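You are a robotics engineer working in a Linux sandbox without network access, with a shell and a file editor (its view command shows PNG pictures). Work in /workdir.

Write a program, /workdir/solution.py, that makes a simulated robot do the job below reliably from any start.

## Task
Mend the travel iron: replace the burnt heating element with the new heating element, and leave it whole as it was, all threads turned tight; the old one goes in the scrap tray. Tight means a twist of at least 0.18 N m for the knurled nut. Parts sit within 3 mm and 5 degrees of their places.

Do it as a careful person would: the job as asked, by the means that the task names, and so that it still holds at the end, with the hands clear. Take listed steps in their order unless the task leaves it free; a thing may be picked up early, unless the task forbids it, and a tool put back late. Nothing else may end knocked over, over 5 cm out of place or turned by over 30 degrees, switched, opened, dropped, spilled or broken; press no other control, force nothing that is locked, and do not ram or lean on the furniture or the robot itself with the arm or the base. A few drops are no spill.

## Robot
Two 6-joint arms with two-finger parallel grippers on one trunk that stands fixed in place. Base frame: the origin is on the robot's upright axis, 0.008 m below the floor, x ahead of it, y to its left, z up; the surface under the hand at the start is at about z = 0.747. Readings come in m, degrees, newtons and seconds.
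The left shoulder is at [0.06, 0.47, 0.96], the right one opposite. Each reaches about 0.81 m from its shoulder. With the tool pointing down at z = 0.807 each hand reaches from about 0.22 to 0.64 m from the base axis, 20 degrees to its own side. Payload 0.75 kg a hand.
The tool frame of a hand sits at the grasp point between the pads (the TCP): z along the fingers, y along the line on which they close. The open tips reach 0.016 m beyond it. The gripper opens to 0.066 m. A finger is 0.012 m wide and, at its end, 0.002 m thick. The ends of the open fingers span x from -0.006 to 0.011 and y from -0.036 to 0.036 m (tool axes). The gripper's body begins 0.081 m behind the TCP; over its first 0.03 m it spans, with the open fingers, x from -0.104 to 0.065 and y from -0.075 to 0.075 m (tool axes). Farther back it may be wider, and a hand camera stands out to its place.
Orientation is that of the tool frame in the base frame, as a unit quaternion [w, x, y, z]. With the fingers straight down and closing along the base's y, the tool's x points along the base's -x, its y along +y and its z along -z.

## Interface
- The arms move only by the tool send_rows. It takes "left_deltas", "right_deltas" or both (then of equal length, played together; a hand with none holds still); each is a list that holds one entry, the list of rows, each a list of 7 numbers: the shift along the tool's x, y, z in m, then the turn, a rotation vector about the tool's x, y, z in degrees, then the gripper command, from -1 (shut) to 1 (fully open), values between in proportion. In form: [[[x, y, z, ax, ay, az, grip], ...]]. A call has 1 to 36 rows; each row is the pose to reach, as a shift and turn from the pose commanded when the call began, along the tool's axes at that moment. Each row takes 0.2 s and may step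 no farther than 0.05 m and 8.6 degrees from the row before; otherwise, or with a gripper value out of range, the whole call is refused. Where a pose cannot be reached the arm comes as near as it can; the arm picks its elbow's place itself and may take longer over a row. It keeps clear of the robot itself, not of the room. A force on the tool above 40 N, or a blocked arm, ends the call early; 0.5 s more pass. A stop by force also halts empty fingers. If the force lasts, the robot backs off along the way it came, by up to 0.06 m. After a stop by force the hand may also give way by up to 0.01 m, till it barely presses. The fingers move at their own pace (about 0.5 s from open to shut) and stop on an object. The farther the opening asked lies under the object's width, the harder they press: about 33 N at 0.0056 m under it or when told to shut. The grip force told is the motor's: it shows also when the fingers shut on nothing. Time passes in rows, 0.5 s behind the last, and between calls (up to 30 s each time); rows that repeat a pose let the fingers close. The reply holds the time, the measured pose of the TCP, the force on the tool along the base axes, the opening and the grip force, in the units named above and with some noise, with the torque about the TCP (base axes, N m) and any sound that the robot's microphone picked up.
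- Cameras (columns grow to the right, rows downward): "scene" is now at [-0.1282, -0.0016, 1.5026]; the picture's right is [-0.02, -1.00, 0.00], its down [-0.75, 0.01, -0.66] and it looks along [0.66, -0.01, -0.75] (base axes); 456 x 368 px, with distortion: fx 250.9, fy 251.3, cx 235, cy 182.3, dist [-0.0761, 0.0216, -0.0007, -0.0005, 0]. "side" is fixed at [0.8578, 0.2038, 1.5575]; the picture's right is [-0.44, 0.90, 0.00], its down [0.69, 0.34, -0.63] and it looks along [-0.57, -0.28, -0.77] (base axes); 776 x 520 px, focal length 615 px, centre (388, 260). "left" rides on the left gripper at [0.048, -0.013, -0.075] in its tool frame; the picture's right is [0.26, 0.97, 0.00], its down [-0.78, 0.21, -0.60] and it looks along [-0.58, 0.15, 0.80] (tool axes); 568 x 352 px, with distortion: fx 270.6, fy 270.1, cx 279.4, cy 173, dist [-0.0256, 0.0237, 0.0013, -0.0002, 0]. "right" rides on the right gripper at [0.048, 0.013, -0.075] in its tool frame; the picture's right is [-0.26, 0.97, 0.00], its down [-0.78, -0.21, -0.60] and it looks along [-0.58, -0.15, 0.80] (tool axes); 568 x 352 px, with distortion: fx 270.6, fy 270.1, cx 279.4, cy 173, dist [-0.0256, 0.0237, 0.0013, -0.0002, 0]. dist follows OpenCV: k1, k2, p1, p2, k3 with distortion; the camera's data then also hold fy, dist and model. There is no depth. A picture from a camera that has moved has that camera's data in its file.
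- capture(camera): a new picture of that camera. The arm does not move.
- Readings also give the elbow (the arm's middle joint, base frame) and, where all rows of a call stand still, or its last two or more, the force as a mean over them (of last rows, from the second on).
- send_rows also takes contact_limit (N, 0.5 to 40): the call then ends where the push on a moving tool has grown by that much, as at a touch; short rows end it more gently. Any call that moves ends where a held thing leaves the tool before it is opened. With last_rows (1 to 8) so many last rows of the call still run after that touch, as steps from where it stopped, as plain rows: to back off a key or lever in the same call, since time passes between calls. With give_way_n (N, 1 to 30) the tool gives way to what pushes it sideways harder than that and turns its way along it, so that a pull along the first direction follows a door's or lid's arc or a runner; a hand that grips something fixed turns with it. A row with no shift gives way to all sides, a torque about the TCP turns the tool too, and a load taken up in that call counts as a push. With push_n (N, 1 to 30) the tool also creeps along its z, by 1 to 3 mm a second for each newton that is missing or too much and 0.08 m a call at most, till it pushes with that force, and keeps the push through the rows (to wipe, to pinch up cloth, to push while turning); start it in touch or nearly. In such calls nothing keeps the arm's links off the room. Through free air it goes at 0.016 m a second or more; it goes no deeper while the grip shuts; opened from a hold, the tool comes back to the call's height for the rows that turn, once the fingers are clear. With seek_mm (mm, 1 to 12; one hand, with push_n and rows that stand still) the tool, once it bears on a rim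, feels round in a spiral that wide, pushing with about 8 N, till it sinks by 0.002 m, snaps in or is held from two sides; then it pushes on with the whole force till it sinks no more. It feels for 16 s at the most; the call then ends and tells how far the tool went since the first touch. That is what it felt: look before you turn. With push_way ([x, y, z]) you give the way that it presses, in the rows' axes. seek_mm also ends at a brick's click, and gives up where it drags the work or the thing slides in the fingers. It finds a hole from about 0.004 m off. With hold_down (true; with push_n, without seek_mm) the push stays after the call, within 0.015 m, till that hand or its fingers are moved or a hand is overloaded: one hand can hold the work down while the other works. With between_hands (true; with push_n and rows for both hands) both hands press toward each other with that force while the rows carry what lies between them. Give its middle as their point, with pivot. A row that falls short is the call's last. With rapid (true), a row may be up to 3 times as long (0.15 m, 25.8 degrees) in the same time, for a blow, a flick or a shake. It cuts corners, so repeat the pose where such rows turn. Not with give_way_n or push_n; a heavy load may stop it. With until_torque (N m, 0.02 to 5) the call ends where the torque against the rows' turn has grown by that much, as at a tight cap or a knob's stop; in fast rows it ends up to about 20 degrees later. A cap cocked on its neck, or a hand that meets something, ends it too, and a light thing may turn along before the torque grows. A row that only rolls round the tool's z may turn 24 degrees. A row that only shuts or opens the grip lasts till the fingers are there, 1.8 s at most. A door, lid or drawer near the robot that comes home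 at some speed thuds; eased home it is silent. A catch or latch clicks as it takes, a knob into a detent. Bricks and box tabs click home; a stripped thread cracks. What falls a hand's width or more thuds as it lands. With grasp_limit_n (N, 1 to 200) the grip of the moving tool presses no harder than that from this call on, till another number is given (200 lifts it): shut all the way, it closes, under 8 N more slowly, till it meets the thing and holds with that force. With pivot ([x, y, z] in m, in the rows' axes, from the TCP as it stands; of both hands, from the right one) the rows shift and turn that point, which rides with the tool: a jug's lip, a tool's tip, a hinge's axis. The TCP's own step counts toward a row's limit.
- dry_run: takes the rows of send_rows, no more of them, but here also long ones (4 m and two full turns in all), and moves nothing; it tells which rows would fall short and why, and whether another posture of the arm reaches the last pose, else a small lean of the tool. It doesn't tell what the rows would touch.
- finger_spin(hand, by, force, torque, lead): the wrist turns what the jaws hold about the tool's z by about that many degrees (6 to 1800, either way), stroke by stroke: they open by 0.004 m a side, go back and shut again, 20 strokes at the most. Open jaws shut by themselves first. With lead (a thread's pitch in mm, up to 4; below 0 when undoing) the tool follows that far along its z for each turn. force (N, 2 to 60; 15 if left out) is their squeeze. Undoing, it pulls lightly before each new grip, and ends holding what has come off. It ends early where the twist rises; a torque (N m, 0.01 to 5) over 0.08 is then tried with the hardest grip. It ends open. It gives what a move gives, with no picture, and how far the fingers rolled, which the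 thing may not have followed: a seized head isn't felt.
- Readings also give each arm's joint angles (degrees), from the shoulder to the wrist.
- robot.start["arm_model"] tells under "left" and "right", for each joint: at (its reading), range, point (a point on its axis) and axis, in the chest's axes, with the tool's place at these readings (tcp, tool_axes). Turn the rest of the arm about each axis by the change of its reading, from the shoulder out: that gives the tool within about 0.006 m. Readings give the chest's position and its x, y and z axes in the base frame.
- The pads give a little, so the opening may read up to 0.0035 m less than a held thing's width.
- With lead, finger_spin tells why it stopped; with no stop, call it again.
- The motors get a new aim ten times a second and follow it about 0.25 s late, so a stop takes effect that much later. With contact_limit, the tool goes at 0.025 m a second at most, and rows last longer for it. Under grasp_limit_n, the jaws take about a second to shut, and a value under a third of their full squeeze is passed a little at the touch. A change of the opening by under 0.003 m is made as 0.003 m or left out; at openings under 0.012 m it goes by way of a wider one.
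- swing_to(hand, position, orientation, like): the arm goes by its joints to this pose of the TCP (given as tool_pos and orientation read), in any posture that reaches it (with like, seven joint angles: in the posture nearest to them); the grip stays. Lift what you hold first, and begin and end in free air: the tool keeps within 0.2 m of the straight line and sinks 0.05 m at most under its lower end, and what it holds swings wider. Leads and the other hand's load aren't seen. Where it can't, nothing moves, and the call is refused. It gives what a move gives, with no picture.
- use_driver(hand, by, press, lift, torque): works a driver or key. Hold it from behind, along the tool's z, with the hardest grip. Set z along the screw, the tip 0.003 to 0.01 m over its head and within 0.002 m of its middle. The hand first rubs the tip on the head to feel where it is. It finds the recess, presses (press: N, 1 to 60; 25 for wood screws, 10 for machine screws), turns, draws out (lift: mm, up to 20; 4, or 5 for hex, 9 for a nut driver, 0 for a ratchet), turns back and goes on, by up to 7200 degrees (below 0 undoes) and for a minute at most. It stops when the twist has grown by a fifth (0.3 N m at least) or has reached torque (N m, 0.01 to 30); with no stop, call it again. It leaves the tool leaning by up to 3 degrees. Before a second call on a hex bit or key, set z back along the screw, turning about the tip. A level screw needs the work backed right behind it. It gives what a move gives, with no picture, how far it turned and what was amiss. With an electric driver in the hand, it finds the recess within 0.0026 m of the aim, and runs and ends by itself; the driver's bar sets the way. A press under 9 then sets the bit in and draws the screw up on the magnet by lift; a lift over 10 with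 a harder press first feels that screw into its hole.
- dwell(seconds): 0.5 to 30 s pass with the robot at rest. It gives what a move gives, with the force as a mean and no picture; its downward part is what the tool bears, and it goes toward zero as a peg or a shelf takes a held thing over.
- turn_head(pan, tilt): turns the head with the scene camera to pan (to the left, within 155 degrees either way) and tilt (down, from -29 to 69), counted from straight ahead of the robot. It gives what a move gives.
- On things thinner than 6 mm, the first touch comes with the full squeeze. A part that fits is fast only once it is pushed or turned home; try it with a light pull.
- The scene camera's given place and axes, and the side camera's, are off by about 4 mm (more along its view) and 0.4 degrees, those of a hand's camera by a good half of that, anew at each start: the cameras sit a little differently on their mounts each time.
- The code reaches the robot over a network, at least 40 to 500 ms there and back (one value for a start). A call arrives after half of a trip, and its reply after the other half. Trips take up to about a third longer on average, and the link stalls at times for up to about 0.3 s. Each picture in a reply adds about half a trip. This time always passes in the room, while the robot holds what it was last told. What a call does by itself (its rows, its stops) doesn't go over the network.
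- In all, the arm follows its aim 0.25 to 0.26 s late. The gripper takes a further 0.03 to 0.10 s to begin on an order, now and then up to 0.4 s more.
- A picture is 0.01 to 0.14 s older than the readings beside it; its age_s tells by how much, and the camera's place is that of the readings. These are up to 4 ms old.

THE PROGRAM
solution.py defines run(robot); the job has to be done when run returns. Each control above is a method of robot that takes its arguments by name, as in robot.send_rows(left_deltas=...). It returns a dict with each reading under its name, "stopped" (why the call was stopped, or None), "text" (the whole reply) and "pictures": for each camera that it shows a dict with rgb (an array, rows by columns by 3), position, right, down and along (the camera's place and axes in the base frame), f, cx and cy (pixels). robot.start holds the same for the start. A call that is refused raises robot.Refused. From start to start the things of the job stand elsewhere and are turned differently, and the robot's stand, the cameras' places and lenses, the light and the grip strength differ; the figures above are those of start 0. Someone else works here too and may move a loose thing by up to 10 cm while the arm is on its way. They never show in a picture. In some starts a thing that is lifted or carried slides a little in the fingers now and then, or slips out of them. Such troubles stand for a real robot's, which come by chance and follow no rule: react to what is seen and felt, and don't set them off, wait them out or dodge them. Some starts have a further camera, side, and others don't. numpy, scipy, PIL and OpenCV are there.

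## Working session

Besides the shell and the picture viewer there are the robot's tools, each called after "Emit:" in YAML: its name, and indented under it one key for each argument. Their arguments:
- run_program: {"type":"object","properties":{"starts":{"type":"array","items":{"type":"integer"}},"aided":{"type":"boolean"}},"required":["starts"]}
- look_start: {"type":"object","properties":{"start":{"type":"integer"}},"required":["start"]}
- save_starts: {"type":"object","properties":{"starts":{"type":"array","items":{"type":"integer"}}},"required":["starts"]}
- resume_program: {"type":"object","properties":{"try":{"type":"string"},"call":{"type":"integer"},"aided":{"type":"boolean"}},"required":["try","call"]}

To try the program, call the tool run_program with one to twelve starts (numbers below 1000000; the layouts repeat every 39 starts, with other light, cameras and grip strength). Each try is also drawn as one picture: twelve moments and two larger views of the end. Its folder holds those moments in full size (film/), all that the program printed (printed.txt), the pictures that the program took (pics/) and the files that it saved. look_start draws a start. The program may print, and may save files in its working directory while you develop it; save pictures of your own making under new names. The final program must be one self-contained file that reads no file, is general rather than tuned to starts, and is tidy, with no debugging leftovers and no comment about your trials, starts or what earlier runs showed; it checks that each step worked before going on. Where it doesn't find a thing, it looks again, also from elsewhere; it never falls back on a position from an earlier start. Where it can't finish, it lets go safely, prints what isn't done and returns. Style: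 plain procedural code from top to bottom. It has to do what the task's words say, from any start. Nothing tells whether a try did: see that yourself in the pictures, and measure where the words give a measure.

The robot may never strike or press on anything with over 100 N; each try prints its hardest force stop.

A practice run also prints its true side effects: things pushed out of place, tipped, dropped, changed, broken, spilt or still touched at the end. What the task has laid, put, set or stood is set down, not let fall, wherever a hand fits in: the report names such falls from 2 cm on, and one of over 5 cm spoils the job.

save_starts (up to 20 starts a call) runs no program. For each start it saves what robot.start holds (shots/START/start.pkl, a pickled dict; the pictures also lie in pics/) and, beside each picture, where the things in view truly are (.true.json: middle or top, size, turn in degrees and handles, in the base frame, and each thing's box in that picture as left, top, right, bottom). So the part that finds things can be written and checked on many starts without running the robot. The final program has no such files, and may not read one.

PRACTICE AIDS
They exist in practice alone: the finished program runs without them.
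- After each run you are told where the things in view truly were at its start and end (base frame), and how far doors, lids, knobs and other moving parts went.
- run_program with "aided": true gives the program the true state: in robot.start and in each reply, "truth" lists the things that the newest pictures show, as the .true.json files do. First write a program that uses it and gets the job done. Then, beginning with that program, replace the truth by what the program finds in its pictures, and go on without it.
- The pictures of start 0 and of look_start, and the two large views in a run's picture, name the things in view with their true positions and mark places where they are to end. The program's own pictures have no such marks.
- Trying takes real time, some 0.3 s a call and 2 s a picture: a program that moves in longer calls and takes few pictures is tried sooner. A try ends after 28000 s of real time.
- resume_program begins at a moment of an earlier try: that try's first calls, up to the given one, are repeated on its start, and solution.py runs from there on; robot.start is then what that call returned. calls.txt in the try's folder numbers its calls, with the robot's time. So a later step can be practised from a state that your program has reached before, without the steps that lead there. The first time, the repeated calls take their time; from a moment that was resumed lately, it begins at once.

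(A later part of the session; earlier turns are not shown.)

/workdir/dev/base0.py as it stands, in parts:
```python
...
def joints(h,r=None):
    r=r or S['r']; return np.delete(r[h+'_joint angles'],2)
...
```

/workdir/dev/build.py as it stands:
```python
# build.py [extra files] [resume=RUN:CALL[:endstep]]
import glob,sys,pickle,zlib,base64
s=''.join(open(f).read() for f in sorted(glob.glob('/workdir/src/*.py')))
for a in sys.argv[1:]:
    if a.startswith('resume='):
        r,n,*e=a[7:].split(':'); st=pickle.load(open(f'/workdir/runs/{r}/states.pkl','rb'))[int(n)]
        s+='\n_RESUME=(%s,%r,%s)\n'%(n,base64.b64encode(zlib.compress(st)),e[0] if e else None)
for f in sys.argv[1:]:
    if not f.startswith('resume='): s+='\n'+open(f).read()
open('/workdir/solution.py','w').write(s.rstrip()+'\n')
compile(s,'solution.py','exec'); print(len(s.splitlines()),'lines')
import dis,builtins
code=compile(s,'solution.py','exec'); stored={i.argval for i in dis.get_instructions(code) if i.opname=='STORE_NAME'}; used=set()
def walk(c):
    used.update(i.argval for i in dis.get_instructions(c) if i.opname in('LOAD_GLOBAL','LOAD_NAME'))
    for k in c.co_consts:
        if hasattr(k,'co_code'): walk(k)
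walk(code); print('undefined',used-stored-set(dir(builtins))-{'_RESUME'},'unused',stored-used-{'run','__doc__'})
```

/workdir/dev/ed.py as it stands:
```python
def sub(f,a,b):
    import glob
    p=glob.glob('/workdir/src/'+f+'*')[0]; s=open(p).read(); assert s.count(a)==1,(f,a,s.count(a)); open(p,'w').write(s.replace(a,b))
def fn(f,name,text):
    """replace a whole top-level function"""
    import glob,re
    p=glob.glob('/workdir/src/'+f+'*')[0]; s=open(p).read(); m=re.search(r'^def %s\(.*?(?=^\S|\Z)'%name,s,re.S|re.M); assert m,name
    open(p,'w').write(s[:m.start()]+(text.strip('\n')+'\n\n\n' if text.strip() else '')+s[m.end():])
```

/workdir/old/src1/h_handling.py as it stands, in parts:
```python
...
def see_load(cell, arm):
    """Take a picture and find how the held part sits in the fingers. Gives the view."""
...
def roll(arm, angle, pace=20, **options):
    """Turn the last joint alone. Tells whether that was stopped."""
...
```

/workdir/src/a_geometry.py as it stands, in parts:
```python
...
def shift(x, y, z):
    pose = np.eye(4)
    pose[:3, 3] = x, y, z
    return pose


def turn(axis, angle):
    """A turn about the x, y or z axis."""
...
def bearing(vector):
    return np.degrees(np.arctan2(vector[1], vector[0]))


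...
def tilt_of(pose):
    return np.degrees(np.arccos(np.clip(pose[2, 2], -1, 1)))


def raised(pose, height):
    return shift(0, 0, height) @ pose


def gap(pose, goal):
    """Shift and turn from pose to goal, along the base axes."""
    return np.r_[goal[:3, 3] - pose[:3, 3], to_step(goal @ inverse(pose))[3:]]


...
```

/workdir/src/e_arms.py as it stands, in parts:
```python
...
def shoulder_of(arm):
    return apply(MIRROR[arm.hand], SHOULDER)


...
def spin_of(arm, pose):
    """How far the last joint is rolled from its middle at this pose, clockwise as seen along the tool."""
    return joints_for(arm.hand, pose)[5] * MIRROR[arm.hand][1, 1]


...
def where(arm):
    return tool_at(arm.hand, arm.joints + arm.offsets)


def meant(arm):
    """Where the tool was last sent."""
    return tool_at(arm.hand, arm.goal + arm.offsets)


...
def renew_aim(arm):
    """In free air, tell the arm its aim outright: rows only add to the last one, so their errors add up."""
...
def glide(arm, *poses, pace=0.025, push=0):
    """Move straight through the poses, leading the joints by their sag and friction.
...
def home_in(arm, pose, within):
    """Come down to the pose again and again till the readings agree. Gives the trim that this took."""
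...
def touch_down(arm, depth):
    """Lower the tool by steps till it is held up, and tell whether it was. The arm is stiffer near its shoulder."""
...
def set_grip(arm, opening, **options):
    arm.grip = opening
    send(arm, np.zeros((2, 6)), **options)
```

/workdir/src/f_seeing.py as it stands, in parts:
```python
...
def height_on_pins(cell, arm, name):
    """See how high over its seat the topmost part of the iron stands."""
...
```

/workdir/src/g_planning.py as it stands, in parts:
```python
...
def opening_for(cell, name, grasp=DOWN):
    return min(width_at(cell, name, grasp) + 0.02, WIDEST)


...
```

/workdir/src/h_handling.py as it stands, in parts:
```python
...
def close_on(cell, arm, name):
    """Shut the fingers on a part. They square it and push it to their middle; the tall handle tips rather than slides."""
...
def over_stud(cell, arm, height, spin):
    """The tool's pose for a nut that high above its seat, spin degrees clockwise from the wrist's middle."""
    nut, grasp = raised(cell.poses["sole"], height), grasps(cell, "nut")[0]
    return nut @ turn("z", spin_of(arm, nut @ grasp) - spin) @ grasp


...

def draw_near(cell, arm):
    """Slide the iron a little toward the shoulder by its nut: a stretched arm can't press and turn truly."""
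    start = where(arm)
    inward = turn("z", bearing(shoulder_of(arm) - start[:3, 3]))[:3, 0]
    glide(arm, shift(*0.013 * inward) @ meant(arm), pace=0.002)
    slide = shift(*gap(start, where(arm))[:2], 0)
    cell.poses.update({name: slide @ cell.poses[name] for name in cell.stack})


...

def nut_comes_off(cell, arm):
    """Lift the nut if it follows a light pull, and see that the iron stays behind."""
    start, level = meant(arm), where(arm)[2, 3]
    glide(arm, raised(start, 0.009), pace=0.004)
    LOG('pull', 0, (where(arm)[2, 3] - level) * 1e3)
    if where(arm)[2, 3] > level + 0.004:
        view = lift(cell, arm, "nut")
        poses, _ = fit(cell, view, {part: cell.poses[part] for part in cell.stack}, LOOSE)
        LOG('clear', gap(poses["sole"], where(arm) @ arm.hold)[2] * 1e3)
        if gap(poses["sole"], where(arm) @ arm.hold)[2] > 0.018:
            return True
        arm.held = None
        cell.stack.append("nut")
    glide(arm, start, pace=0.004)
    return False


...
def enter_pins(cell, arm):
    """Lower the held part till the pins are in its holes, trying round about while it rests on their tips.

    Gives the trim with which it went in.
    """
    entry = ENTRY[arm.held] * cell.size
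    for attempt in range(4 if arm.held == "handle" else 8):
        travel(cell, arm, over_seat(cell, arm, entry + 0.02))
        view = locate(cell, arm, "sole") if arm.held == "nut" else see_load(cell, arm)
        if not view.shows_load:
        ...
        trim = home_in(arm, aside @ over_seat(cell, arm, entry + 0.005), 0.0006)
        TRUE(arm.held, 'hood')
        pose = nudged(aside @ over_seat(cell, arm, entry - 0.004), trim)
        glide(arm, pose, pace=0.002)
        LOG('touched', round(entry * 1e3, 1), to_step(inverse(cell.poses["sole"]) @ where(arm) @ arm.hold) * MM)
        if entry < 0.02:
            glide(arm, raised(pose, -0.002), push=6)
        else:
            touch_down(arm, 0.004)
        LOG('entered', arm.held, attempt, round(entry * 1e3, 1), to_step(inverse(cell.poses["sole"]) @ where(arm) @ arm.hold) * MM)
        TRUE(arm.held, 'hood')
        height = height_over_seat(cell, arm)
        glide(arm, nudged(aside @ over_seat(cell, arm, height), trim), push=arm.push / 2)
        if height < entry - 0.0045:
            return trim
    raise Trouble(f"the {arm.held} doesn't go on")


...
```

```bash
cd /workdir && cat src/g_planning.py
```

```text
# ---------------------------------------------------------------- planning

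DOWN = turn("y", 180)
BETWEEN_ARMS = np.array([0.33, 0])
LOWEST, HIGHEST = np.array([[-60, -60, 28, -140, 14, -166], [110, 67.5, 165, 140, 120, 166]])
# Balls that cover the open hand: x, y, z and radius in the tool's frame.
HAND = np.array([(4, 35, 4, 8), (4, -35, 4, 8), (2, 42, -20, 16), (2, -42, -20, 16), (0, 50, -55, 26),
                 (0, -50, -55, 26), (48, 0, -85, 25), (0, 42, -112, 38), (0, -42, -112, 38), (-72, 0, -112, 36),
                 (0, 0, -150, 45), (0, 0, -200, 50)]) / 1000
# Where the fingertips take each part (x, z), and what the opening then reads.
GRIPS = {"handle": (0.0045, 0.081, 0.022), "nut": (0, 0.0415, 0.0245), "hood": (0.014, 0.0305, 0.0316),
         "burnt element": (0.011, 0.009, 0.0553), "new element": (0.011, 0.009, 0.0553)}


def nearest_arm(cell, point):
    return min(cell.arms, key=lambda arm: length(point[:2] - shoulder_of(arm)[:2]))


def other_arm(cell, arm):
    return cell.arms[arm is cell.arms[0]]


def in_reach(arm, pose):
    joints = joints_for(arm.hand, pose)
    return ((joints > LOWEST) & (joints < HIGHEST)).all() and all(length(joints - bad) > 20 for bad in arm.barred)


def cloud(cell, name, pose):
    """Points all over a part."""
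    model = MODELS[name]
    return apply(pose @ scaled(cell.size), np.vstack([model.points, model.points[model.faces].mean(1)])[::3])


def obstacles(cell, but=()):
    """What stands on the table, as points to look up."""
    carried = [arm.held for arm in cell.arms]
    return cKDTree(np.vstack([cell.clutter] + [cloud(cell, name, pose) for name, pose in cell.poses.items()
                                               if name not in but and name not in carried]))


def hand_balls(pose, opening):
    inward = np.sign(HAND[:, 1]) * (HAND[:, 2] > -0.06) * (WIDEST - opening) / 2
    return apply(pose, HAND[:, :3] - np.outer(inward, [0, 1, 0])), HAND[:, 3]


def room_from_robot(points):
    """Distance from the beam that carries the robot's shoulders, and from their columns."""
    columns = np.hypot(points[:, 0] - SHOULDER[0], np.abs(points[:, 1]) + SHOULDER[1]) - 0.09
    return np.minimum(np.maximum(points[:, 0] - 0.175, points[:, 2] - 0.835), columns)


def room_for_hand(cell, things, pose, opening=WIDEST):
    """The hand's least distance from the things, the table and the beam."""
    balls, radius = hand_balls(pose, opening)
    table = np.where(radius > 0.02, balls[:, 2] - cell.table, 1)
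    return (np.min([things.query(balls)[0], room_from_robot(balls), table], 0) - radius).min()


def travel(cell, arm, pose):
    """Go to the pose, as high over the things as the hand and its load need."""
    if arm.jolted:
        renew_aim(arm)
    start, things = meant(arm), obstacles(cell)
    load = cloud(cell, arm.held, arm.hold)[::3] if arm.held else apply(TIPS, HAND[:2, :3])
    for level in np.arange(min(start[2, 3], pose[2, 3]), 2, 0.015):
        ends = [raised(end, max(0, level - end[2, 3])) for end in (start, pose)]
        if level > cell.table + 0.2 or all(
                min(room_for_hand(cell, things, step), things.query(apply(step, load))[0].min(),
                    apply(step, load)[:, 2].min() - cell.table) > 0.022
                for step in between(arm.hand, *ends, np.linspace(0, 1, 25))):
            break
    glide(arm, *ends, pose, pace=0.02 if arm.held else 0.027)
    renew_aim(arm)
    check_arrival(arm, pose, 0.02)


def go_home(cell, arm):
    """Take the arm aside, out of the other's way and out of the head's view."""
    home = MIRROR[arm.hand] @ shift(0.3, -0.58, 1.03) @ turn("z", -25) @ DOWN @ MIRROR[arm.hand]
    if length(gap(where(arm), home)[:3]) > 0.03:
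        travel(cell, arm, home)


def vantage(cell, arm, point, distance, spin):
    """A pose from which the hand's camera sees the point, with the wrist rolled as near to spin as can be."""
    seen = apply(arm.mount, [0, -0.1 * distance, distance])
    outward = turn("z", bearing(point - shoulder_of(arm)))
    things, choices = obstacles(cell), []
    for lean in range(0, 60, 10):
        for yaw in range(0, 360, 15):
            pose = shift(*point) @ outward @ turn("y", -lean) @ turn("z", yaw) @ DOWN @ shift(*-seen)
            if in_reach(arm, pose) and room_for_hand(cell, things, pose) > 0.022:
                hidden = room_from_robot(np.linspace((pose @ arm.mount)[:3, 3], point - [0.07, 0, 0], 30)).min() < 0
                near_walls = np.maximum(np.abs(pose[:2, 3]) - [0.55, 0.42], 0).sum()
                choices.append((abs(spin_of(arm, pose) - spin) + 3 * lean + 200 * hidden + 2000 * near_walls, pose))
    if not choices and distance < 0.45:
        return vantage(cell, arm, point, distance + 0.03, spin)
    if not choices:
        raise Trouble(f"the {arm.hand} hand can't get a view of {point.round(2)}")
    return min(choices, key=lambda choice: choice[0])[1]


def by_rim(name, grasp):
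    """Where the open hand has no room, an element is taken by the tube along its rim."""
    return "element" in name and abs(grasp[1, 3]) > 0.012


def width_at(cell, name, grasp):
    return cell.size * (0.009 if by_rim(name, grasp) else GRIPS[name][2])


def opening_for(cell, name, grasp=DOWN):
    return min(width_at(cell, name, grasp) + 0.02, WIDEST)


def grasps(cell, name):
    """Poses of the tool in the part's frame, the upright ones first."""
    x, z, _ = np.array(GRIPS[name]) * cell.size
    tips = [shift(x, 0, z) @ turn("y", lean) for lean in (0, 12, -12, 24, -24, 36, -36)]
    if "element" in name:
        tips += [shift(-back, 0, 0) @ tips[0] for back in (0.012, 0.024)]
        tips += [shift(0, side * 0.024 * cell.size, 0.0194 * cell.size) @ turn("z", -4.5 * side)
                 @ turn("x", -side * lean) @ shift(0, 0, -0.006) for lean in (5, 20) for side in (1, -1)]
    if name == "nut":
        tips = [turn("z", spin) @ tip for tip in tips[:5] for spin in range(0, 180, 30)]
    if name == "handle":
        tips += [shift(x, 0, 0.094 * cell.size) @ turn("x", side * lean) @ shift(0, 0, -depth)
                 for lean, depth in ((18, 0.013), (45, 0.008), (70, 0.004), (110, 0.004), (145, 0.008))
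                 for side in (1, -1)]
    return [tip @ turn("z", spin) @ DOWN @ inverse(TIPS) for tip in tips for spin in (0, 180)]


def hover(pose):
    """The pose over a grasp from which the hand's camera sees the whole part."""
    return raised(pose, 0.055) @ shift(0.03, 0, 0)


def strain(arm, pose):
    """How awkward a pose is: leaning, near the wrist's stop or at arm's length."""
    joints = joints_for(arm.hand, pose)
    return tilt_of(pose @ TIPS @ DOWN) + abs(joints[5]) / 20 + 2 * max(0, 55 - joints[2])


def doubt(cell, name, place, grasp):
    """How unsure a grasp is: off the part's balance, like one that has just failed, or leaning to an element's nose.

    That lets the fingertips ride up the tapering edge, unless the element lies high and they can reach under it.
    """
    tips = grasp @ TIPS
    failures = sum(np.allclose(tips[:, 2:], (failed @ TIPS)[:, 2:], atol=0.005) for failed in cell.failed_grasps)
    lies_flat = name in cell.stack or middle_of(cell, name, place)[2] < cell.table + 0.017
    return (2000 * abs(tips[0, 3] - GRIPS[name][0] * cell.size) + 50 * failures + 60 * by_rim(name, grasp)
            + (150 if lies_flat else 30) * ("element" in name and tips[0, 2] < -0.1))


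def ways_to_grasp(cell, things, name, place, among, room=0.004):
    """Those (arm, grasp) pairs that work with the part at this place."""
    def works(arm, pose, opening):
        return (tilt_of(pose @ DOWN) < 75 and in_reach(arm, pose) and in_reach(arm, hover(pose))
                and room_for_hand(cell, things, pose, opening) > room)

    return [(arm, grasp) for arm, grasp in among if works(arm, place @ grasp, opening_for(cell, name, grasp))]


def free_places(cell, name, near, face, count):
    """Poses in which the part would lie on bare table, clear of all else, the roomiest and nearest first."""
    own = cloud(cell, name, lying(cell, name, np.zeros(2), face))[::4]
    parts = cKDTree(np.vstack([cloud(cell, *part) for part in cell.poses.items() if part[0] != name])[:, :2])
    spots = cell.bare[np.argsort(length(cell.bare - near[:2]))[:count]]
    for margin in (0.055, 0.04, 0.025):
        for spot in spots[(parts.query(spots)[0] > margin) & (cell.taken.query(spots)[0] > margin / 2)]:
            for yaw in range(0, 360, 20):
                ground = apply(turn("z", yaw), own)[:, :2] + spot
                if cell.taken.query(ground)[0].min() > margin / 2 and parts.query(ground)[0].min() > margin:
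                    yield lying(cell, name, spot, turn("z", yaw) @ face)


def parking_place(cell, arm, name, grasp):
    """A place for the part on bare table, well within the arm's reach."""
    things, iron = obstacles(cell), cell.poses["sole"][:3, 3]
    for face in FACES[name]:
        for place in free_places(cell, name, (iron + shoulder_of(arm) + [0.33, 0, 0]) / 2, face, 900):
            if (0.23 < length(place[:2, 3] - shoulder_of(arm)[:2]) < 0.56
                    and ways_to_grasp(cell, things, name, place, [(arm, grasp)])):
                return place
    raise Trouble(f"there is no room to put the {name} down")


def plan_move(cell, name, goals):
    """The arm, grasp and place for carrying the part to one of the goals, or else to a stop on the way.

    A part that lies askew is first set down on bare table. One that is hemmed in is taken with no room to spare.
    """
    start, things, others = cell.poses[name], obstacles(cell, but=[name]), obstacles(cell, but=cell.stack + [name])
    around = others if name in cell.stack else things
    every = [(arm, grasp) for arm in cell.arms for grasp in grasps(cell, name)]
    square = [(arm, grasp) for arm, grasp in every
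              if tilt_of(grasp @ DOWN) < (2 if name == "nut" else 40) and not by_rim(name, grasp)]
    first = ways_to_grasp(cell, around, name, start, every) or ways_to_grasp(cell, around, name, start, every, -0.008)
    last = [ways_to_grasp(cell, others, name, goal, square) for goal in goals]

    def cost(arm, grasp, source, target):
        return strain(arm, source @ grasp) + strain(arm, target @ grasp) + doubt(cell, name, source, grasp)

    def onward(stop):
        """The cost from a stop on. Where that takes several moves, it is less the more squarely they can begin."""
        return min([cost(arm, grasp, stop, goal) for goal, ways in zip(goals, last)
                    for arm, grasp in ways_to_grasp(cell, things, name, stop, ways)]
                   or [200 + strain(arm, stop @ grasp) + 6 * tilt_of(grasp @ DOWN)
                       for arm, grasp in ways_to_grasp(cell, things, name, stop, every)])

    best = min((Record(arm=arm, grasp=grasp, place=goal, cost=cost(arm, grasp, start, goal))
                for goal, ways in zip(goals, last) for arm, grasp in ways
                if tilt_of(start) < 4 and any(grasp is own for _, own in first)),
               key=lambda move: move.cost, default=None)
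    for (count, stride, toll), face in product(((300, 5, 25), (1000, 23, 160)), FACES[name] if first else ()):
        for number, stop in enumerate(islice(free_places(cell, name, BETWEEN_ARMS, face, count), 0, None, stride)):
            detour = toll + number / 15
            if best and best.cost < detour + 15:
                break
            ways = ways_to_grasp(cell, things, name, stop, first)
            if ways:
                arm, grasp = min(ways, key=lambda way: cost(*way, start, stop))
                total = cost(arm, grasp, start, stop) + detour + onward(stop)
                if not best or total < best.cost:
                    best = Record(arm=arm, grasp=grasp, place=stop, cost=total)
    if best is None:
        raise lose(cell, name, f"there is no way to carry the {name}")
    return best


def way_out(arm, pose):
    """Poses by which a hand leaves the iron toward its own shoulder."""
    back = np.append((shoulder_of(arm) - pose[:3, 3])[:2], 0)
    clear = raised(pose @ shift(0, 0, -0.04), 0.012)
    return [raised(pose, 0.012), clear] + [shift(*back / length(back) * far) @ raised(clear, far / 3) for far in (0.05, 0.12)]


def plan_pull(cell):
    """The arm and grasp for the handle, and the other hand's pose for pressing on the hood, in the iron's frame."""
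    iron, things, choices = cell.poses["sole"], obstacles(cell, but=cell.stack[:3]), []
    worker = nearest_arm(cell, iron[:3, 3])
    helper = other_arm(cell, worker)
    pulls = ways_to_grasp(cell, obstacles(cell, cell.stack), "handle", iron, [(worker, g) for g in grasps(cell, "handle")])
    outward = bearing(iron[:3, 3] - shoulder_of(helper))
    for (x, y, penalty), veer, lean, spin in product(
            ((0.08, 0, 5), (0.01, 0.029, 0), (0.01, -0.029, 0), (-0.055, 0.028, 10), (-0.055, -0.028, 10)),
            (0, 20, -20, 40, -40), (25, 35, 45, 55, 62), (0, 90, 180, 270)):
        pose = (shift(*apply(iron, np.array([x, y, 0.034]) * cell.size)) @ turn("z", outward + veer)
                @ shift(0.003, 0, 0) @ turn("y", -lean) @ turn("z", spin) @ DOWN @ inverse(TIPS))
        path = [pose] + way_out(helper, pose)
        if all(in_reach(helper, step) and room_for_hand(cell, things, step, 0.008) > 0.005 for step in path):
            balls = np.array([hand_balls(step, 0.008)[0] for step in path])
            for _, grasp in pulls:
                apart = min((length(balls[:, :, None] - hand_balls(raised(iron @ grasp, height), 0.025)[0])
                             - HAND[:, 3] - HAND[:, 3:]).min() for height in (0, 0.03))
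                choices.append((penalty + abs(veer) / 4 + strain(helper, pose) / 2 + strain(worker, iron @ grasp)
                                + 100 * length(pose[:3, 3] - shoulder_of(helper)) + 2000 * max(0, 0.025 - apart),
                                grasp, inverse(iron) @ pose))
                LOGP(choices[-1][0], x, y, veer, lean, spin, round(apart * 1e3), round(tilt_of(grasp @ DOWN)))
    if not choices:
        raise Trouble("the hands can't both reach the iron")
    return worker, *min(choices, key=lambda choice: choice[0])[1:]
```

```bash
cd /workdir && cp -r src old/src8 && cat > /tmp/e.py <<'EOF'
import sys; sys.path.insert(0,'dev')
from ed import *
s=open('src/h_handling.py').read()
a=s.index('def draw_near'); b=s.index('def nut_comes_off')
s=s[:a]+'''def close_on_nut(cell, arm, spin):
    height = height_on_pins(cell, arm, "nut")
    home_in(arm, over_stud(cell, arm, max(height, 0.003), spin), 0.001)
    close_on(cell, arm, "nut")
    return height


def leave_nut(cell, arm):
    if arm.push:
        glide(arm, meant(arm))
    set_grip(arm, opening_for(cell, "nut"))
    glide(arm, raised(meant(arm), 0.02))
    renew_aim(arm)


def draw_near(cell, arm):
    """Slide the iron a little toward the shoulder by its nut: a stretched arm can't press and turn truly."""
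    start = where(arm)
    inward = turn("z", bearing(shoulder_of(arm) - start[:3, 3]))[:3, 0]
    glide(arm, shift(*0.013 * inward) @ meant(arm), pace=0.002)
    slide = shift(*gap(start, where(arm))[:2], 0)
    cell.poses.update({name: slide @ cell.poses[name] for name in cell.stack})
    leave_nut(cell, arm)


def grip_nut(cell, arm, spin):
    """With the open fingers over the nut, wind the wrist back, take a new grip and lean on it. Gives the nut's height."""
    roll(arm, spin - spin_of(arm, meant(arm)), 23, np.eye(4))
    height = close_on_nut(cell, arm, spin)
    if arm.joints[2] < 42:
        draw_near(cell, arm)
        close_on_nut(cell, arm, spin)
    glide(arm, meant(arm), push=4)
    return height


'''+s[b:]
open('src/h_handling.py','w').write(s)
sub('h','''            touch_down(arm, 0.004)
''','''            touch_down(arm, 0.004)
            see_load(cell, arm)
''')
sub('h','''        if height < entry - 0.0045:
''','''        if height < entry - 0.0045 and tilt_of(where(arm) @ arm.hold) < 4:
''')
sub('h','''trying round about while it rests on their tips.''','''trying round about while it rests or tilts on a tip.''')
EOF
python3 /tmp/e.py && python3 dev/build.py dev/trace.py && cat dev/sum.sh
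```

```text
1773 lines
undefined set() unused set()
#!/bin/bash
for r in /workdir/runs/$1*; do echo "== $(basename $r) $(tail -1 $r/trace.txt | cut -c1-60)"; grep -h "TROUBLE\|REFUSED" $r/trace.txt | cut -c1-130 | head -${2:-6}; grep -h " entered " $r/trace.txt | sed 's/ element//' | awk '{printf "%s%s ", $3,$4}'; echo; done
```

Emit:
run_program:
  starts: [812,822,820,827,828,829,830,831]
  aided: true

```text
start 812: the program ran to its end; ended at 1058 s after 440 calls; force stops 0; side effects: none; picture: runs/046_start812/film.png
truly, at the start (base frame, m): travel iron sole plate middle [0.489, -0.077, 0.76], turned -80.0 degrees; new heating element middle [0.411, -0.302, 0.753], turned 149.0 degrees; travel iron hood middle [0.489, -0.077, 0.761], turned -80.0 degrees; knurled nut middle [0.487, -0.061, 0.78], turned -93.0 degrees; travel iron handle middle [0.487, -0.065, 0.803], turned -80.0 degrees; scrap top [0.434, 0.151, 0.74], turned -103.0 degrees; scrap tray middle [0.434, 0.151, 0.74], turned -103.0 degrees; spares tray middle [0.384, -0.313, 0.741], turned -98.0 degrees
truly, at the end (base frame, m): travel iron sole plate middle [0.479, -0.088, 0.76], turned -80.0 degrees; new heating element middle [0.411, -0.302, 0.753], turned 149.0 degrees; travel iron hood middle [0.318, -0.146, 0.75], turned -120.0 degrees; knurled nut middle [0.409, -0.177, 0.74], turned -140.0 degrees; travel iron handle middle [0.542, -0.265, 0.764], turned 140.0 degrees; burnt heating element middle [0.323, 0.078, 0.74], turned -99.0 degrees; scrap top [0.432, 0.151, 0.74], turned -103.0 degrees; spares tray middle [0.384, -0.313, 0.741], turned -98.0 degrees; small orange t-shirt middle [0.603, 0.526, 0.769], its own corners (two of the hem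, then the upper outer ends) [[0.52, 0.516, 0.74], [0.589, 0.53, 0.739], [0.642, 0.419, 0.739], [0.551, 0.603, 0.739]], the middle of its top edge [0.678, 0.494, 0.743], 20% lying open
While putting the burnt element in the scrap tray: stopped in row 8 (left hand): the held thing left the tool; the commanded pose is now the measured one
While putting the burnt element in the scrap tray: the fingers met something on their way to the burnt element
While putting the burnt element in the scrap tray: the fingers missed the burnt element
While putting the burnt element in the scrap tray: the fingers met something on their way to the burnt element
While putting the burnt element in the scrap tray: the burnt element doesn't lie as it seemed to
While putting the burnt element in the scrap tray: the fingers met something on their way to the burnt element
While putting the burnt element in the scrap tray: the burnt element doesn't lie as it seemed to
Not done: putting the burnt element in the scrap tray; fitting the new element; fitting the hood; starting the nut on its thread; turning the nut tight; pressing the handle home

start 822: the program ran to its end; ended at 1855 s after 918 calls; force stops 0; side effects: none; picture: runs/046_start822/film.png
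truly, at the start (base frame, m): travel iron sole plate middle [0.526, 0.108, 0.775], turned -40.0 degrees; new heating element middle [0.473, -0.187, 0.765], turned 107.0 degrees; travel iron hood middle [0.526, 0.108, 0.776], turned -40.0 degrees; knurled nut middle [0.513, 0.119, 0.796], turned -111.0 degrees; travel iron handle middle [0.517, 0.116, 0.819], turned -40.0 degrees; scrap top [0.325, 0.255, 0.755], turned -78.0 degrees; scrap tray middle [0.325, 0.255, 0.755], turned -78.0 degrees; spares tray middle [0.43, -0.191, 0.756], turned -82.0 degrees; small orange t-shirt middle [0.518, 0.67, 0.784], its own corners (two of the hem, then the upper outer ends) [[0.438, 0.647, 0.755], [0.504, 0.672, 0.754], [0.574, 0.571, 0.754], [0.454, 0.738, 0.754]], the middle of its top edge [0.597, 0.651, 0.758], 20% lying open; ironing tub middle [0.603, 0.667, 0.789], turned -84.0 degrees; small orange t-shirt middle [0.691, 0.674, 0.784], its own corners (two of the hem, then the upper outer ends) [[0.663, 0.662, 0.754], [0.69, 0.656, 0.754], [0.764, 0.596, 0.754], [0.668, 0.772, 0.754]], the middle of its top edge [0.731, 0.707, 0.755], 20% lying open
truly, at the end (base frame, m): travel iron sole plate middle [0.524, 0.107, 0.775], turned -38.0 degrees; new heating element middle [0.52, 0.11, 0.766], turned -38.0 degrees; travel iron hood middle [0.524, 0.107, 0.776], turned -38.0 degrees; knurled nut middle [0.511, 0.117, 0.794], turned -30.0 degrees; travel iron handle middle [0.514, 0.114, 0.819], turned -38.0 degrees; burnt heating element middle [0.324, 0.256, 0.761], turned -78.0 degrees; scrap top [0.324, 0.255, 0.755], turned -77.0 degrees; small orange t-shirt middle [0.518, 0.67, 0.784], its own corners (two of the hem, then the upper outer ends) [[0.438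, 0.647, 0.755], [0.504, 0.672, 0.754], [0.574, 0.571, 0.754], [0.454, 0.738, 0.754]], the middle of its top edge [0.597, 0.651, 0.758], 20% lying open; ironing tub middle [0.603, 0.667, 0.789], turned -84.0 degrees; scrap tray middle [0.324, 0.255, 0.755], turned -77.0 degrees
While lifting the hood off: stopped in row 11 (left hand): the held thing left the tool; the commanded pose is now the measured one
The nut is tight: 0.40 N m at the wrist.
The iron is mended.

start 820: the program ran to its end; ended at 1610 s after 779 calls; force stops 0; side effects: none; picture: runs/046_start820/film.png
truly, at the start (base frame, m): travel iron sole plate middle [0.457, 0.053, 0.761], turned -68.0 degrees; new heating element middle [0.402, -0.23, 0.752], turned -47.0 degrees; travel iron hood middle [0.457, 0.053, 0.762], turned -68.0 degrees; knurled nut middle [0.451, 0.069, 0.783], turned -68.0 degrees; travel iron handle middle [0.452, 0.065, 0.811], turned -68.0 degrees; scrap top [0.443, 0.299, 0.737], turned -127.0 degrees; scrap tray middle [0.443, 0.299, 0.737], turned -127.0 degrees; spares tray middle [0.319, -0.277, 0.738], turned -103.0 degrees
truly, at the end (base frame, m): travel iron sole plate middle [0.46, 0.051, 0.761], turned -67.0 degrees; new heating element middle [0.458, 0.055, 0.751], turned -67.0 degrees; travel iron hood middle [0.461, 0.05, 0.762], turned -67.0 degrees; knurled nut middle [0.453, 0.068, 0.783], turned -31.0 degrees; travel iron handle middle [0.455, 0.063, 0.811], turned -67.0 degrees; burnt heating element middle [0.439, 0.294, 0.744], turned 52.0 degrees; scrap top [0.443, 0.299, 0.737], turned -127.0 degrees; spares tray middle [0.319, -0.277, 0.738], turned -103.0 degrees; scrap tray middle [0.443, 0.299,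 0.737], turned -127.0 degrees
While undoing the nut: stopped in row 14 (left hand): the held thing left the tool; the commanded pose is now the measured one
The nut is tight: 0.35 N m at the wrist.
The iron is mended.

start 827: the program ran to its end; ended at 1378 s after 651 calls; force stops 0; side effects: none; picture: runs/046_start827/film.png
truly, at the start (base frame, m): travel iron sole plate middle [0.342, 0.205, 0.762], turned -29.0 degrees; new heating element middle [0.402, 0.008, 0.755], turned 174.0 degrees; travel iron hood middle [0.342, 0.205, 0.763], turned -29.0 degrees; knurled nut middle [0.328, 0.213, 0.783], turned -169.0 degrees; travel iron handle middle [0.332, 0.211, 0.806], turned -29.0 degrees; scrap top [0.298, 0.421, 0.74], turned -74.0 degrees; spares tray middle [0.357, -0.06, 0.742], turned -77.0 degrees; scrap tray middle [0.298, 0.421, 0.741], turned -74.0 degrees; small orange t-shirt middle [0.34, 0.815, 0.77], its own corners (two of the hem, then the upper outer ends) [[0.263, 0.782, 0.741], [0.325, 0.815, 0.74], [0.407, 0.724, 0.74], [0.267, 0.874, 0.74]], the middle of its top edge [0.421, 0.806, 0.744], 20% lying open; ironing tub middle [0.425, 0.823, 0.774], turned -77.0 degrees
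truly, at the end (base frame, m): travel iron sole plate middle [0.342, 0.218, 0.762], turned -27.0 degrees; new heating element middle [0.339, 0.22, 0.753], turned -26.0 degrees; travel iron hood middle [0.342, 0.219, 0.763], turned -27.0 degrees; knurled nut middle [0.328, 0.226, 0.781], turned -159.0 degrees; travel iron handle middle [0.332, 0.224, 0.806], turned -27.0 degrees; burnt heating element middle [0.3, 0.418, 0.747], turned -73.0 degrees; scrap top [0.298, 0.421, 0.74], turned -74.0 degrees; scrap tray middle [0.298, 0.421, 0.741], turned -74.0 degrees; small orange t-shirt middle [0.34, 0.815, 0.77], its own corners (two of the hem, then the upper outer ends) [[0.263, 0.782, 0.741], [0.325, 0.815, 0.74], [0.407, 0.724, 0.74], [0.267, 0.874, 0.74]], the middle of its top edge [0.421, 0.806, 0.744], 20% lying open; ironing tub middle [0.425, 0.823, 0.774], turned -77.0 degrees; small orange t-shirt middle [0.511, 0.841, 0.77], its own corners (two of the hem, then the upper outer ends) [[0.484, 0.825, 0.74], [0.512, 0.823, 0.74], [0.593, 0.773, 0.74], [0.475, 0.935, 0.74]], the middle of its top edge [0.546, 0.879, 0.741], 21% lying open
While fitting the new element: the new element is not where it was
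The nut is tight: 0.47 N m at the wrist.
The iron is mended.

start 828: the program ran to its end; ended at 1518 s after 750 calls; force stops 1, the hardest at 40 N; side effects: none; picture: runs/046_start828/film.png
truly, at the start (base frame, m): travel iron sole plate middle [0.4, 0.038, 0.771], turned -64.0 degrees; new heating element middle [0.436, -0.202, 0.76], turned -172.0 degrees; travel iron hood middle [0.4, 0.038, 0.771], turned -64.0 degrees; knurled nut middle [0.393, 0.054, 0.792], turned -64.0 degrees; travel iron handle middle [0.395, 0.05, 0.82], turned -64.0 degrees; scrap top [0.451, 0.348, 0.747], turned -74.0 degrees; spares tray middle [0.496, -0.222, 0.747], turned -80.0 degrees; scrap tray middle [0.451, 0.348, 0.747], turned -74.0 degrees
truly, at the end (base frame, m): travel iron sole plate middle [0.401, 0.035, 0.771], turned -64.0 degrees; new heating element middle [0.4, 0.04, 0.76], turned -64.0 degrees; travel iron hood middle [0.401, 0.035, 0.771], turned -64.0 degrees; knurled nut middle [0.394, 0.052, 0.792], turned 52.0 degrees; travel iron handle middle [0.396, 0.047, 0.82], turned -64.0 degrees; burnt heating element middle [0.448, 0.348, 0.754], turned -74.0 degrees; scrap top [0.452, 0.349, 0.747], turned -74.0 degrees; small orange t-shirt middle [0.522, 0.654, 0.776], its own corners (two of the hem, then the upper outer ends) [[0.443, 0.624, 0.747], [0.507, 0.654, 0.746], [0.585, 0.559, 0.746], [0.452, 0.716, 0.746]], the middle of its top edge [0.602, 0.641, 0.75], 20% lying open; scrap tray middle [0.452, 0.349, 0.747], turned -74.0 degrees; ironing tub middle [0.607, 0.657, 0.782], turned -80.0 degrees
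While turning the nut tight: the fingers missed the nut
The nut is tight: 0.48 N m at the wrist.
The iron is mended.

start 829: the program ran to its end; ended at 1430 s after 626 calls; force stops 0; side effects: none; picture: runs/046_start829/film.png
truly, at the start (base frame, m): travel iron sole plate middle [0.376, 0.158, 0.762], turned -151.0 degrees; new heating element middle [0.335, -0.118, 0.755], turned -53.0 degrees; travel iron hood middle [0.376, 0.158, 0.763], turned -151.0 degrees; knurled nut middle [0.39, 0.165, 0.781], turned -151.0 degrees; travel iron handle middle [0.386, 0.163, 0.806], turned -151.0 degrees; scrap top [0.254, 0.407, 0.741], turned -108.0 degrees; spares tray middle [0.283, -0.176, 0.743], turned -114.0 degrees; scrap tray middle [0.254, 0.407, 0.741], turned -108.0 degrees; small orange t-shirt middle [0.441, 0.711, 0.771], its own corners (two of the hem, then the upper outer ends) [[0.36, 0.688, 0.742], [0.426, 0.713, 0.741], [0.496, 0.612, 0.74], [0.376, 0.779, 0.74]], the middle of its top edge [0.519, 0.692, 0.744], 20% lying open
truly, at the end (base frame, m): travel iron sole plate middle [0.377, 0.166, 0.762], turned -152.0 degrees; new heating element middle [0.381, 0.168, 0.753], turned -152.0 degrees; travel iron hood middle [0.377, 0.166, 0.763], turned -152.0 degrees; knurled nut middle [0.391, 0.174, 0.781], turned 156.0 degrees; travel iron handle middle [0.387, 0.172, 0.806], turned -152.0 degrees; burnt heating element middle [0.255, 0.407, 0.747], turned -107.0 degrees; scrap top [0.254, 0.408, 0.741], turned -108.0 degrees; small orange t-shirt middle [0.441, 0.711, 0.771], its own corners (two of the hem, then the upper outer ends) [[0.36, 0.688, 0.742], [0.426, 0.713, 0.741], [0.496, 0.612, 0.74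], [0.376, 0.779, 0.74]], the middle of its top edge [0.519, 0.692, 0.744], 20% lying open; scrap tray middle [0.254, 0.408, 0.741], turned -108.0 degrees; ironing tub middle [0.526, 0.707, 0.778], turned -84.0 degrees; small orange t-shirt middle [0.613, 0.714, 0.771], its own corners (two of the hem, then the upper outer ends) [[0.585, 0.703, 0.741], [0.612, 0.697, 0.741], [0.686, 0.636, 0.74], [0.59, 0.813, 0.741]], the middle of its top edge [0.653, 0.747, 0.741], 20% lying open
The nut is tight: 0.47 N m at the wrist.
The iron is mended.

start 830: the program ran to its end; ended at 1336 s after 622 calls; force stops 1, the hardest at 40 N; side effects: none; picture: runs/046_start830/film.png
truly, at the start (base frame, m): travel iron sole plate middle [0.329, 0.021, 0.758], turned -71.0 degrees; new heating element middle [0.441, -0.238, 0.747], turned 50.0 degrees; travel iron hood middle [0.329, 0.021, 0.758], turned -71.0 degrees; knurled nut middle [0.324, 0.037, 0.777], turned 80.0 degrees; travel iron handle middle [0.325, 0.033, 0.802], turned -71.0 degrees; scrap top [0.416, 0.298, 0.737], turned -117.0 degrees; scrap tray middle [0.416, 0.298, 0.737], turned -117.0 degrees; spares tray middle [0.365, -0.298, 0.737], turned -89.0 degrees
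truly, at the end (base frame, m): travel iron sole plate middle [0.33, 0.019, 0.758], turned -71.0 degrees; new heating element middle [0.329, 0.023, 0.748], turned -71.0 degrees; travel iron hood middle [0.33, 0.018, 0.758], turned -71.0 degrees; knurled nut middle [0.325, 0.034, 0.777], turned 154.0 degrees; travel iron handle middle [0.326, 0.03, 0.802], turned -71.0 degrees; burnt heating element middle [0.417, 0.296, 0.743], turned 62.0 degrees; scrap top [0.419, 0.296, 0.737], turned -117.0 degrees; spares tray middle [0.365, -0.298, 0.737], turned -89.0 degrees; small orange t-shirt middle [0.617, 0.563, 0.765], its own corners (two of the hem, then the upper outer ends) [[0.534, 0.555, 0.737], [0.603, 0.568, 0.736], [0.653, 0.455, 0.735], [0.566, 0.642, 0.735]], the middle of its top edge [0.691, 0.53, 0.739], 20% lying open; scrap tray middle [0.419, 0.296, 0.737], turned -117.0 degrees
The nut is tight: 0.34 N m at the wrist.
The iron is mended.

start 831: the program ran to its end; ended at 1260 s after 640 calls; force stops 0; side effects: none; picture: runs/046_start831/film.png
truly, at the start (base frame, m): travel iron sole plate middle [0.427, 0.105, 0.767], turned -69.0 degrees; new heating element middle [0.407, -0.312, 0.76], turned -153.0 degrees; travel iron hood middle [0.427, 0.105, 0.768], turned -69.0 degrees; knurled nut middle [0.421, 0.12, 0.787], turned -168.0 degrees; travel iron handle middle [0.422, 0.116, 0.812], turned -69.0 degrees; scrap top [0.485, 0.328, 0.745], turned -105.0 degrees; scrap tray middle [0.485, 0.328, 0.746], turned -105.0 degrees; spares tray middle [0.446, -0.227, 0.747], turned -83.0 degrees
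truly, at the end (base frame, m): travel iron sole plate middle [0.425, 0.109, 0.767], turned -68.0 degrees; new heating element middle [0.423, 0.113, 0.758], turned -68.0 degrees; travel iron hood middle [0.425, 0.109, 0.768], turned -68.0 degrees; knurled nut middle [0.419, 0.125, 0.786], turned -67.0 degrees; travel iron handle middle [0.421, 0.121, 0.812], turned -68.0 degrees; burnt heating element middle [0.482, 0.328, 0.752], turned -104.0 degrees; scrap top [0.485, 0.328, 0.745], turned -105.0 degrees; scrap tray middle [0.485, 0.328, 0.746], turned -105.0 degrees
The nut is tight: 0.34 N m at the wrist.
The iron is mended.
```

```bash
cd /workdir && dev/sum.sh 046 8; grep -h "40 N" runs/046_start828/trace.txt runs/046_start830/trace.txt | cut -c1-200
```

```text
== 046_start812 440 END wall 1126 cpu 115 pics 69
340 TROUBLE stopped in row 8 (left hand): the held thing left the tool; the commanded pose is now the measured one
361 TROUBLE the fingers met something on their way to the burnt element
380 TROUBLE the fingers missed the burnt element
401 TROUBLE the fingers met something on their way to the burnt element
413 TROUBLE the burnt element doesn't lie as it seemed to
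425 TROUBLE the fingers met something on their way to the burnt element
437 TROUBLE the burnt element doesn't lie as it seemed to

== 046_start820 779 END wall 1915 cpu 105 pics 96
261 TROUBLE stopped in row 14 (left hand): the held thing left the tool; the commanded pose is now the measured one
new0 hood0 hood1 nut0 handle0 
== 046_start822 918 END wall 2466 cpu 104 pics 96
257 TROUBLE stopped in row 11 (left hand): the held thing left the tool; the commanded pose is now the measured one
new0 hood0 nut0 handle0 
== 046_start827 651 END wall 1522 cpu 95 pics 88
310 TROUBLE the new element is not where it was
new0 new1 new2 new3 hood0 hood1 nut0 handle0 
== 046_start828 750 END wall 1804 cpu 98 pics 89
656 TROUBLE the fingers missed the nut
new0 hood0 nut0 handle0 
== 046_start829 626 END wall 1557 cpu 90 pics 81
new0 hood0 nut0 handle0 
== 046_start830 622 END wall 1487 cpu 91 pics 81
new0 hood0 nut0 handle0 
== 046_start831 640 END wall 1448 cpu 84 pics 81
new0 hood0 hood1 nut0 handle0 
656    . send_ l t1354 [390.8  54.  804.1] q5 151.3 F [1.6, -1.2, -1.2] Mz 0.01 op33.7 0.0 STOP stopped in row 1 (left hand): the force on the tool passed its limit at 40 N (the readings are from afte
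311    . send_ l t717 [417.3 302.  753. ] q5 93.2 F [4.1, -2.0, 4.0] Mz -0.08 op61.2 0.1 STOP stopped in row 1 (left hand): the force on the tool passed its limit at 40 N (the readings are from after 
```

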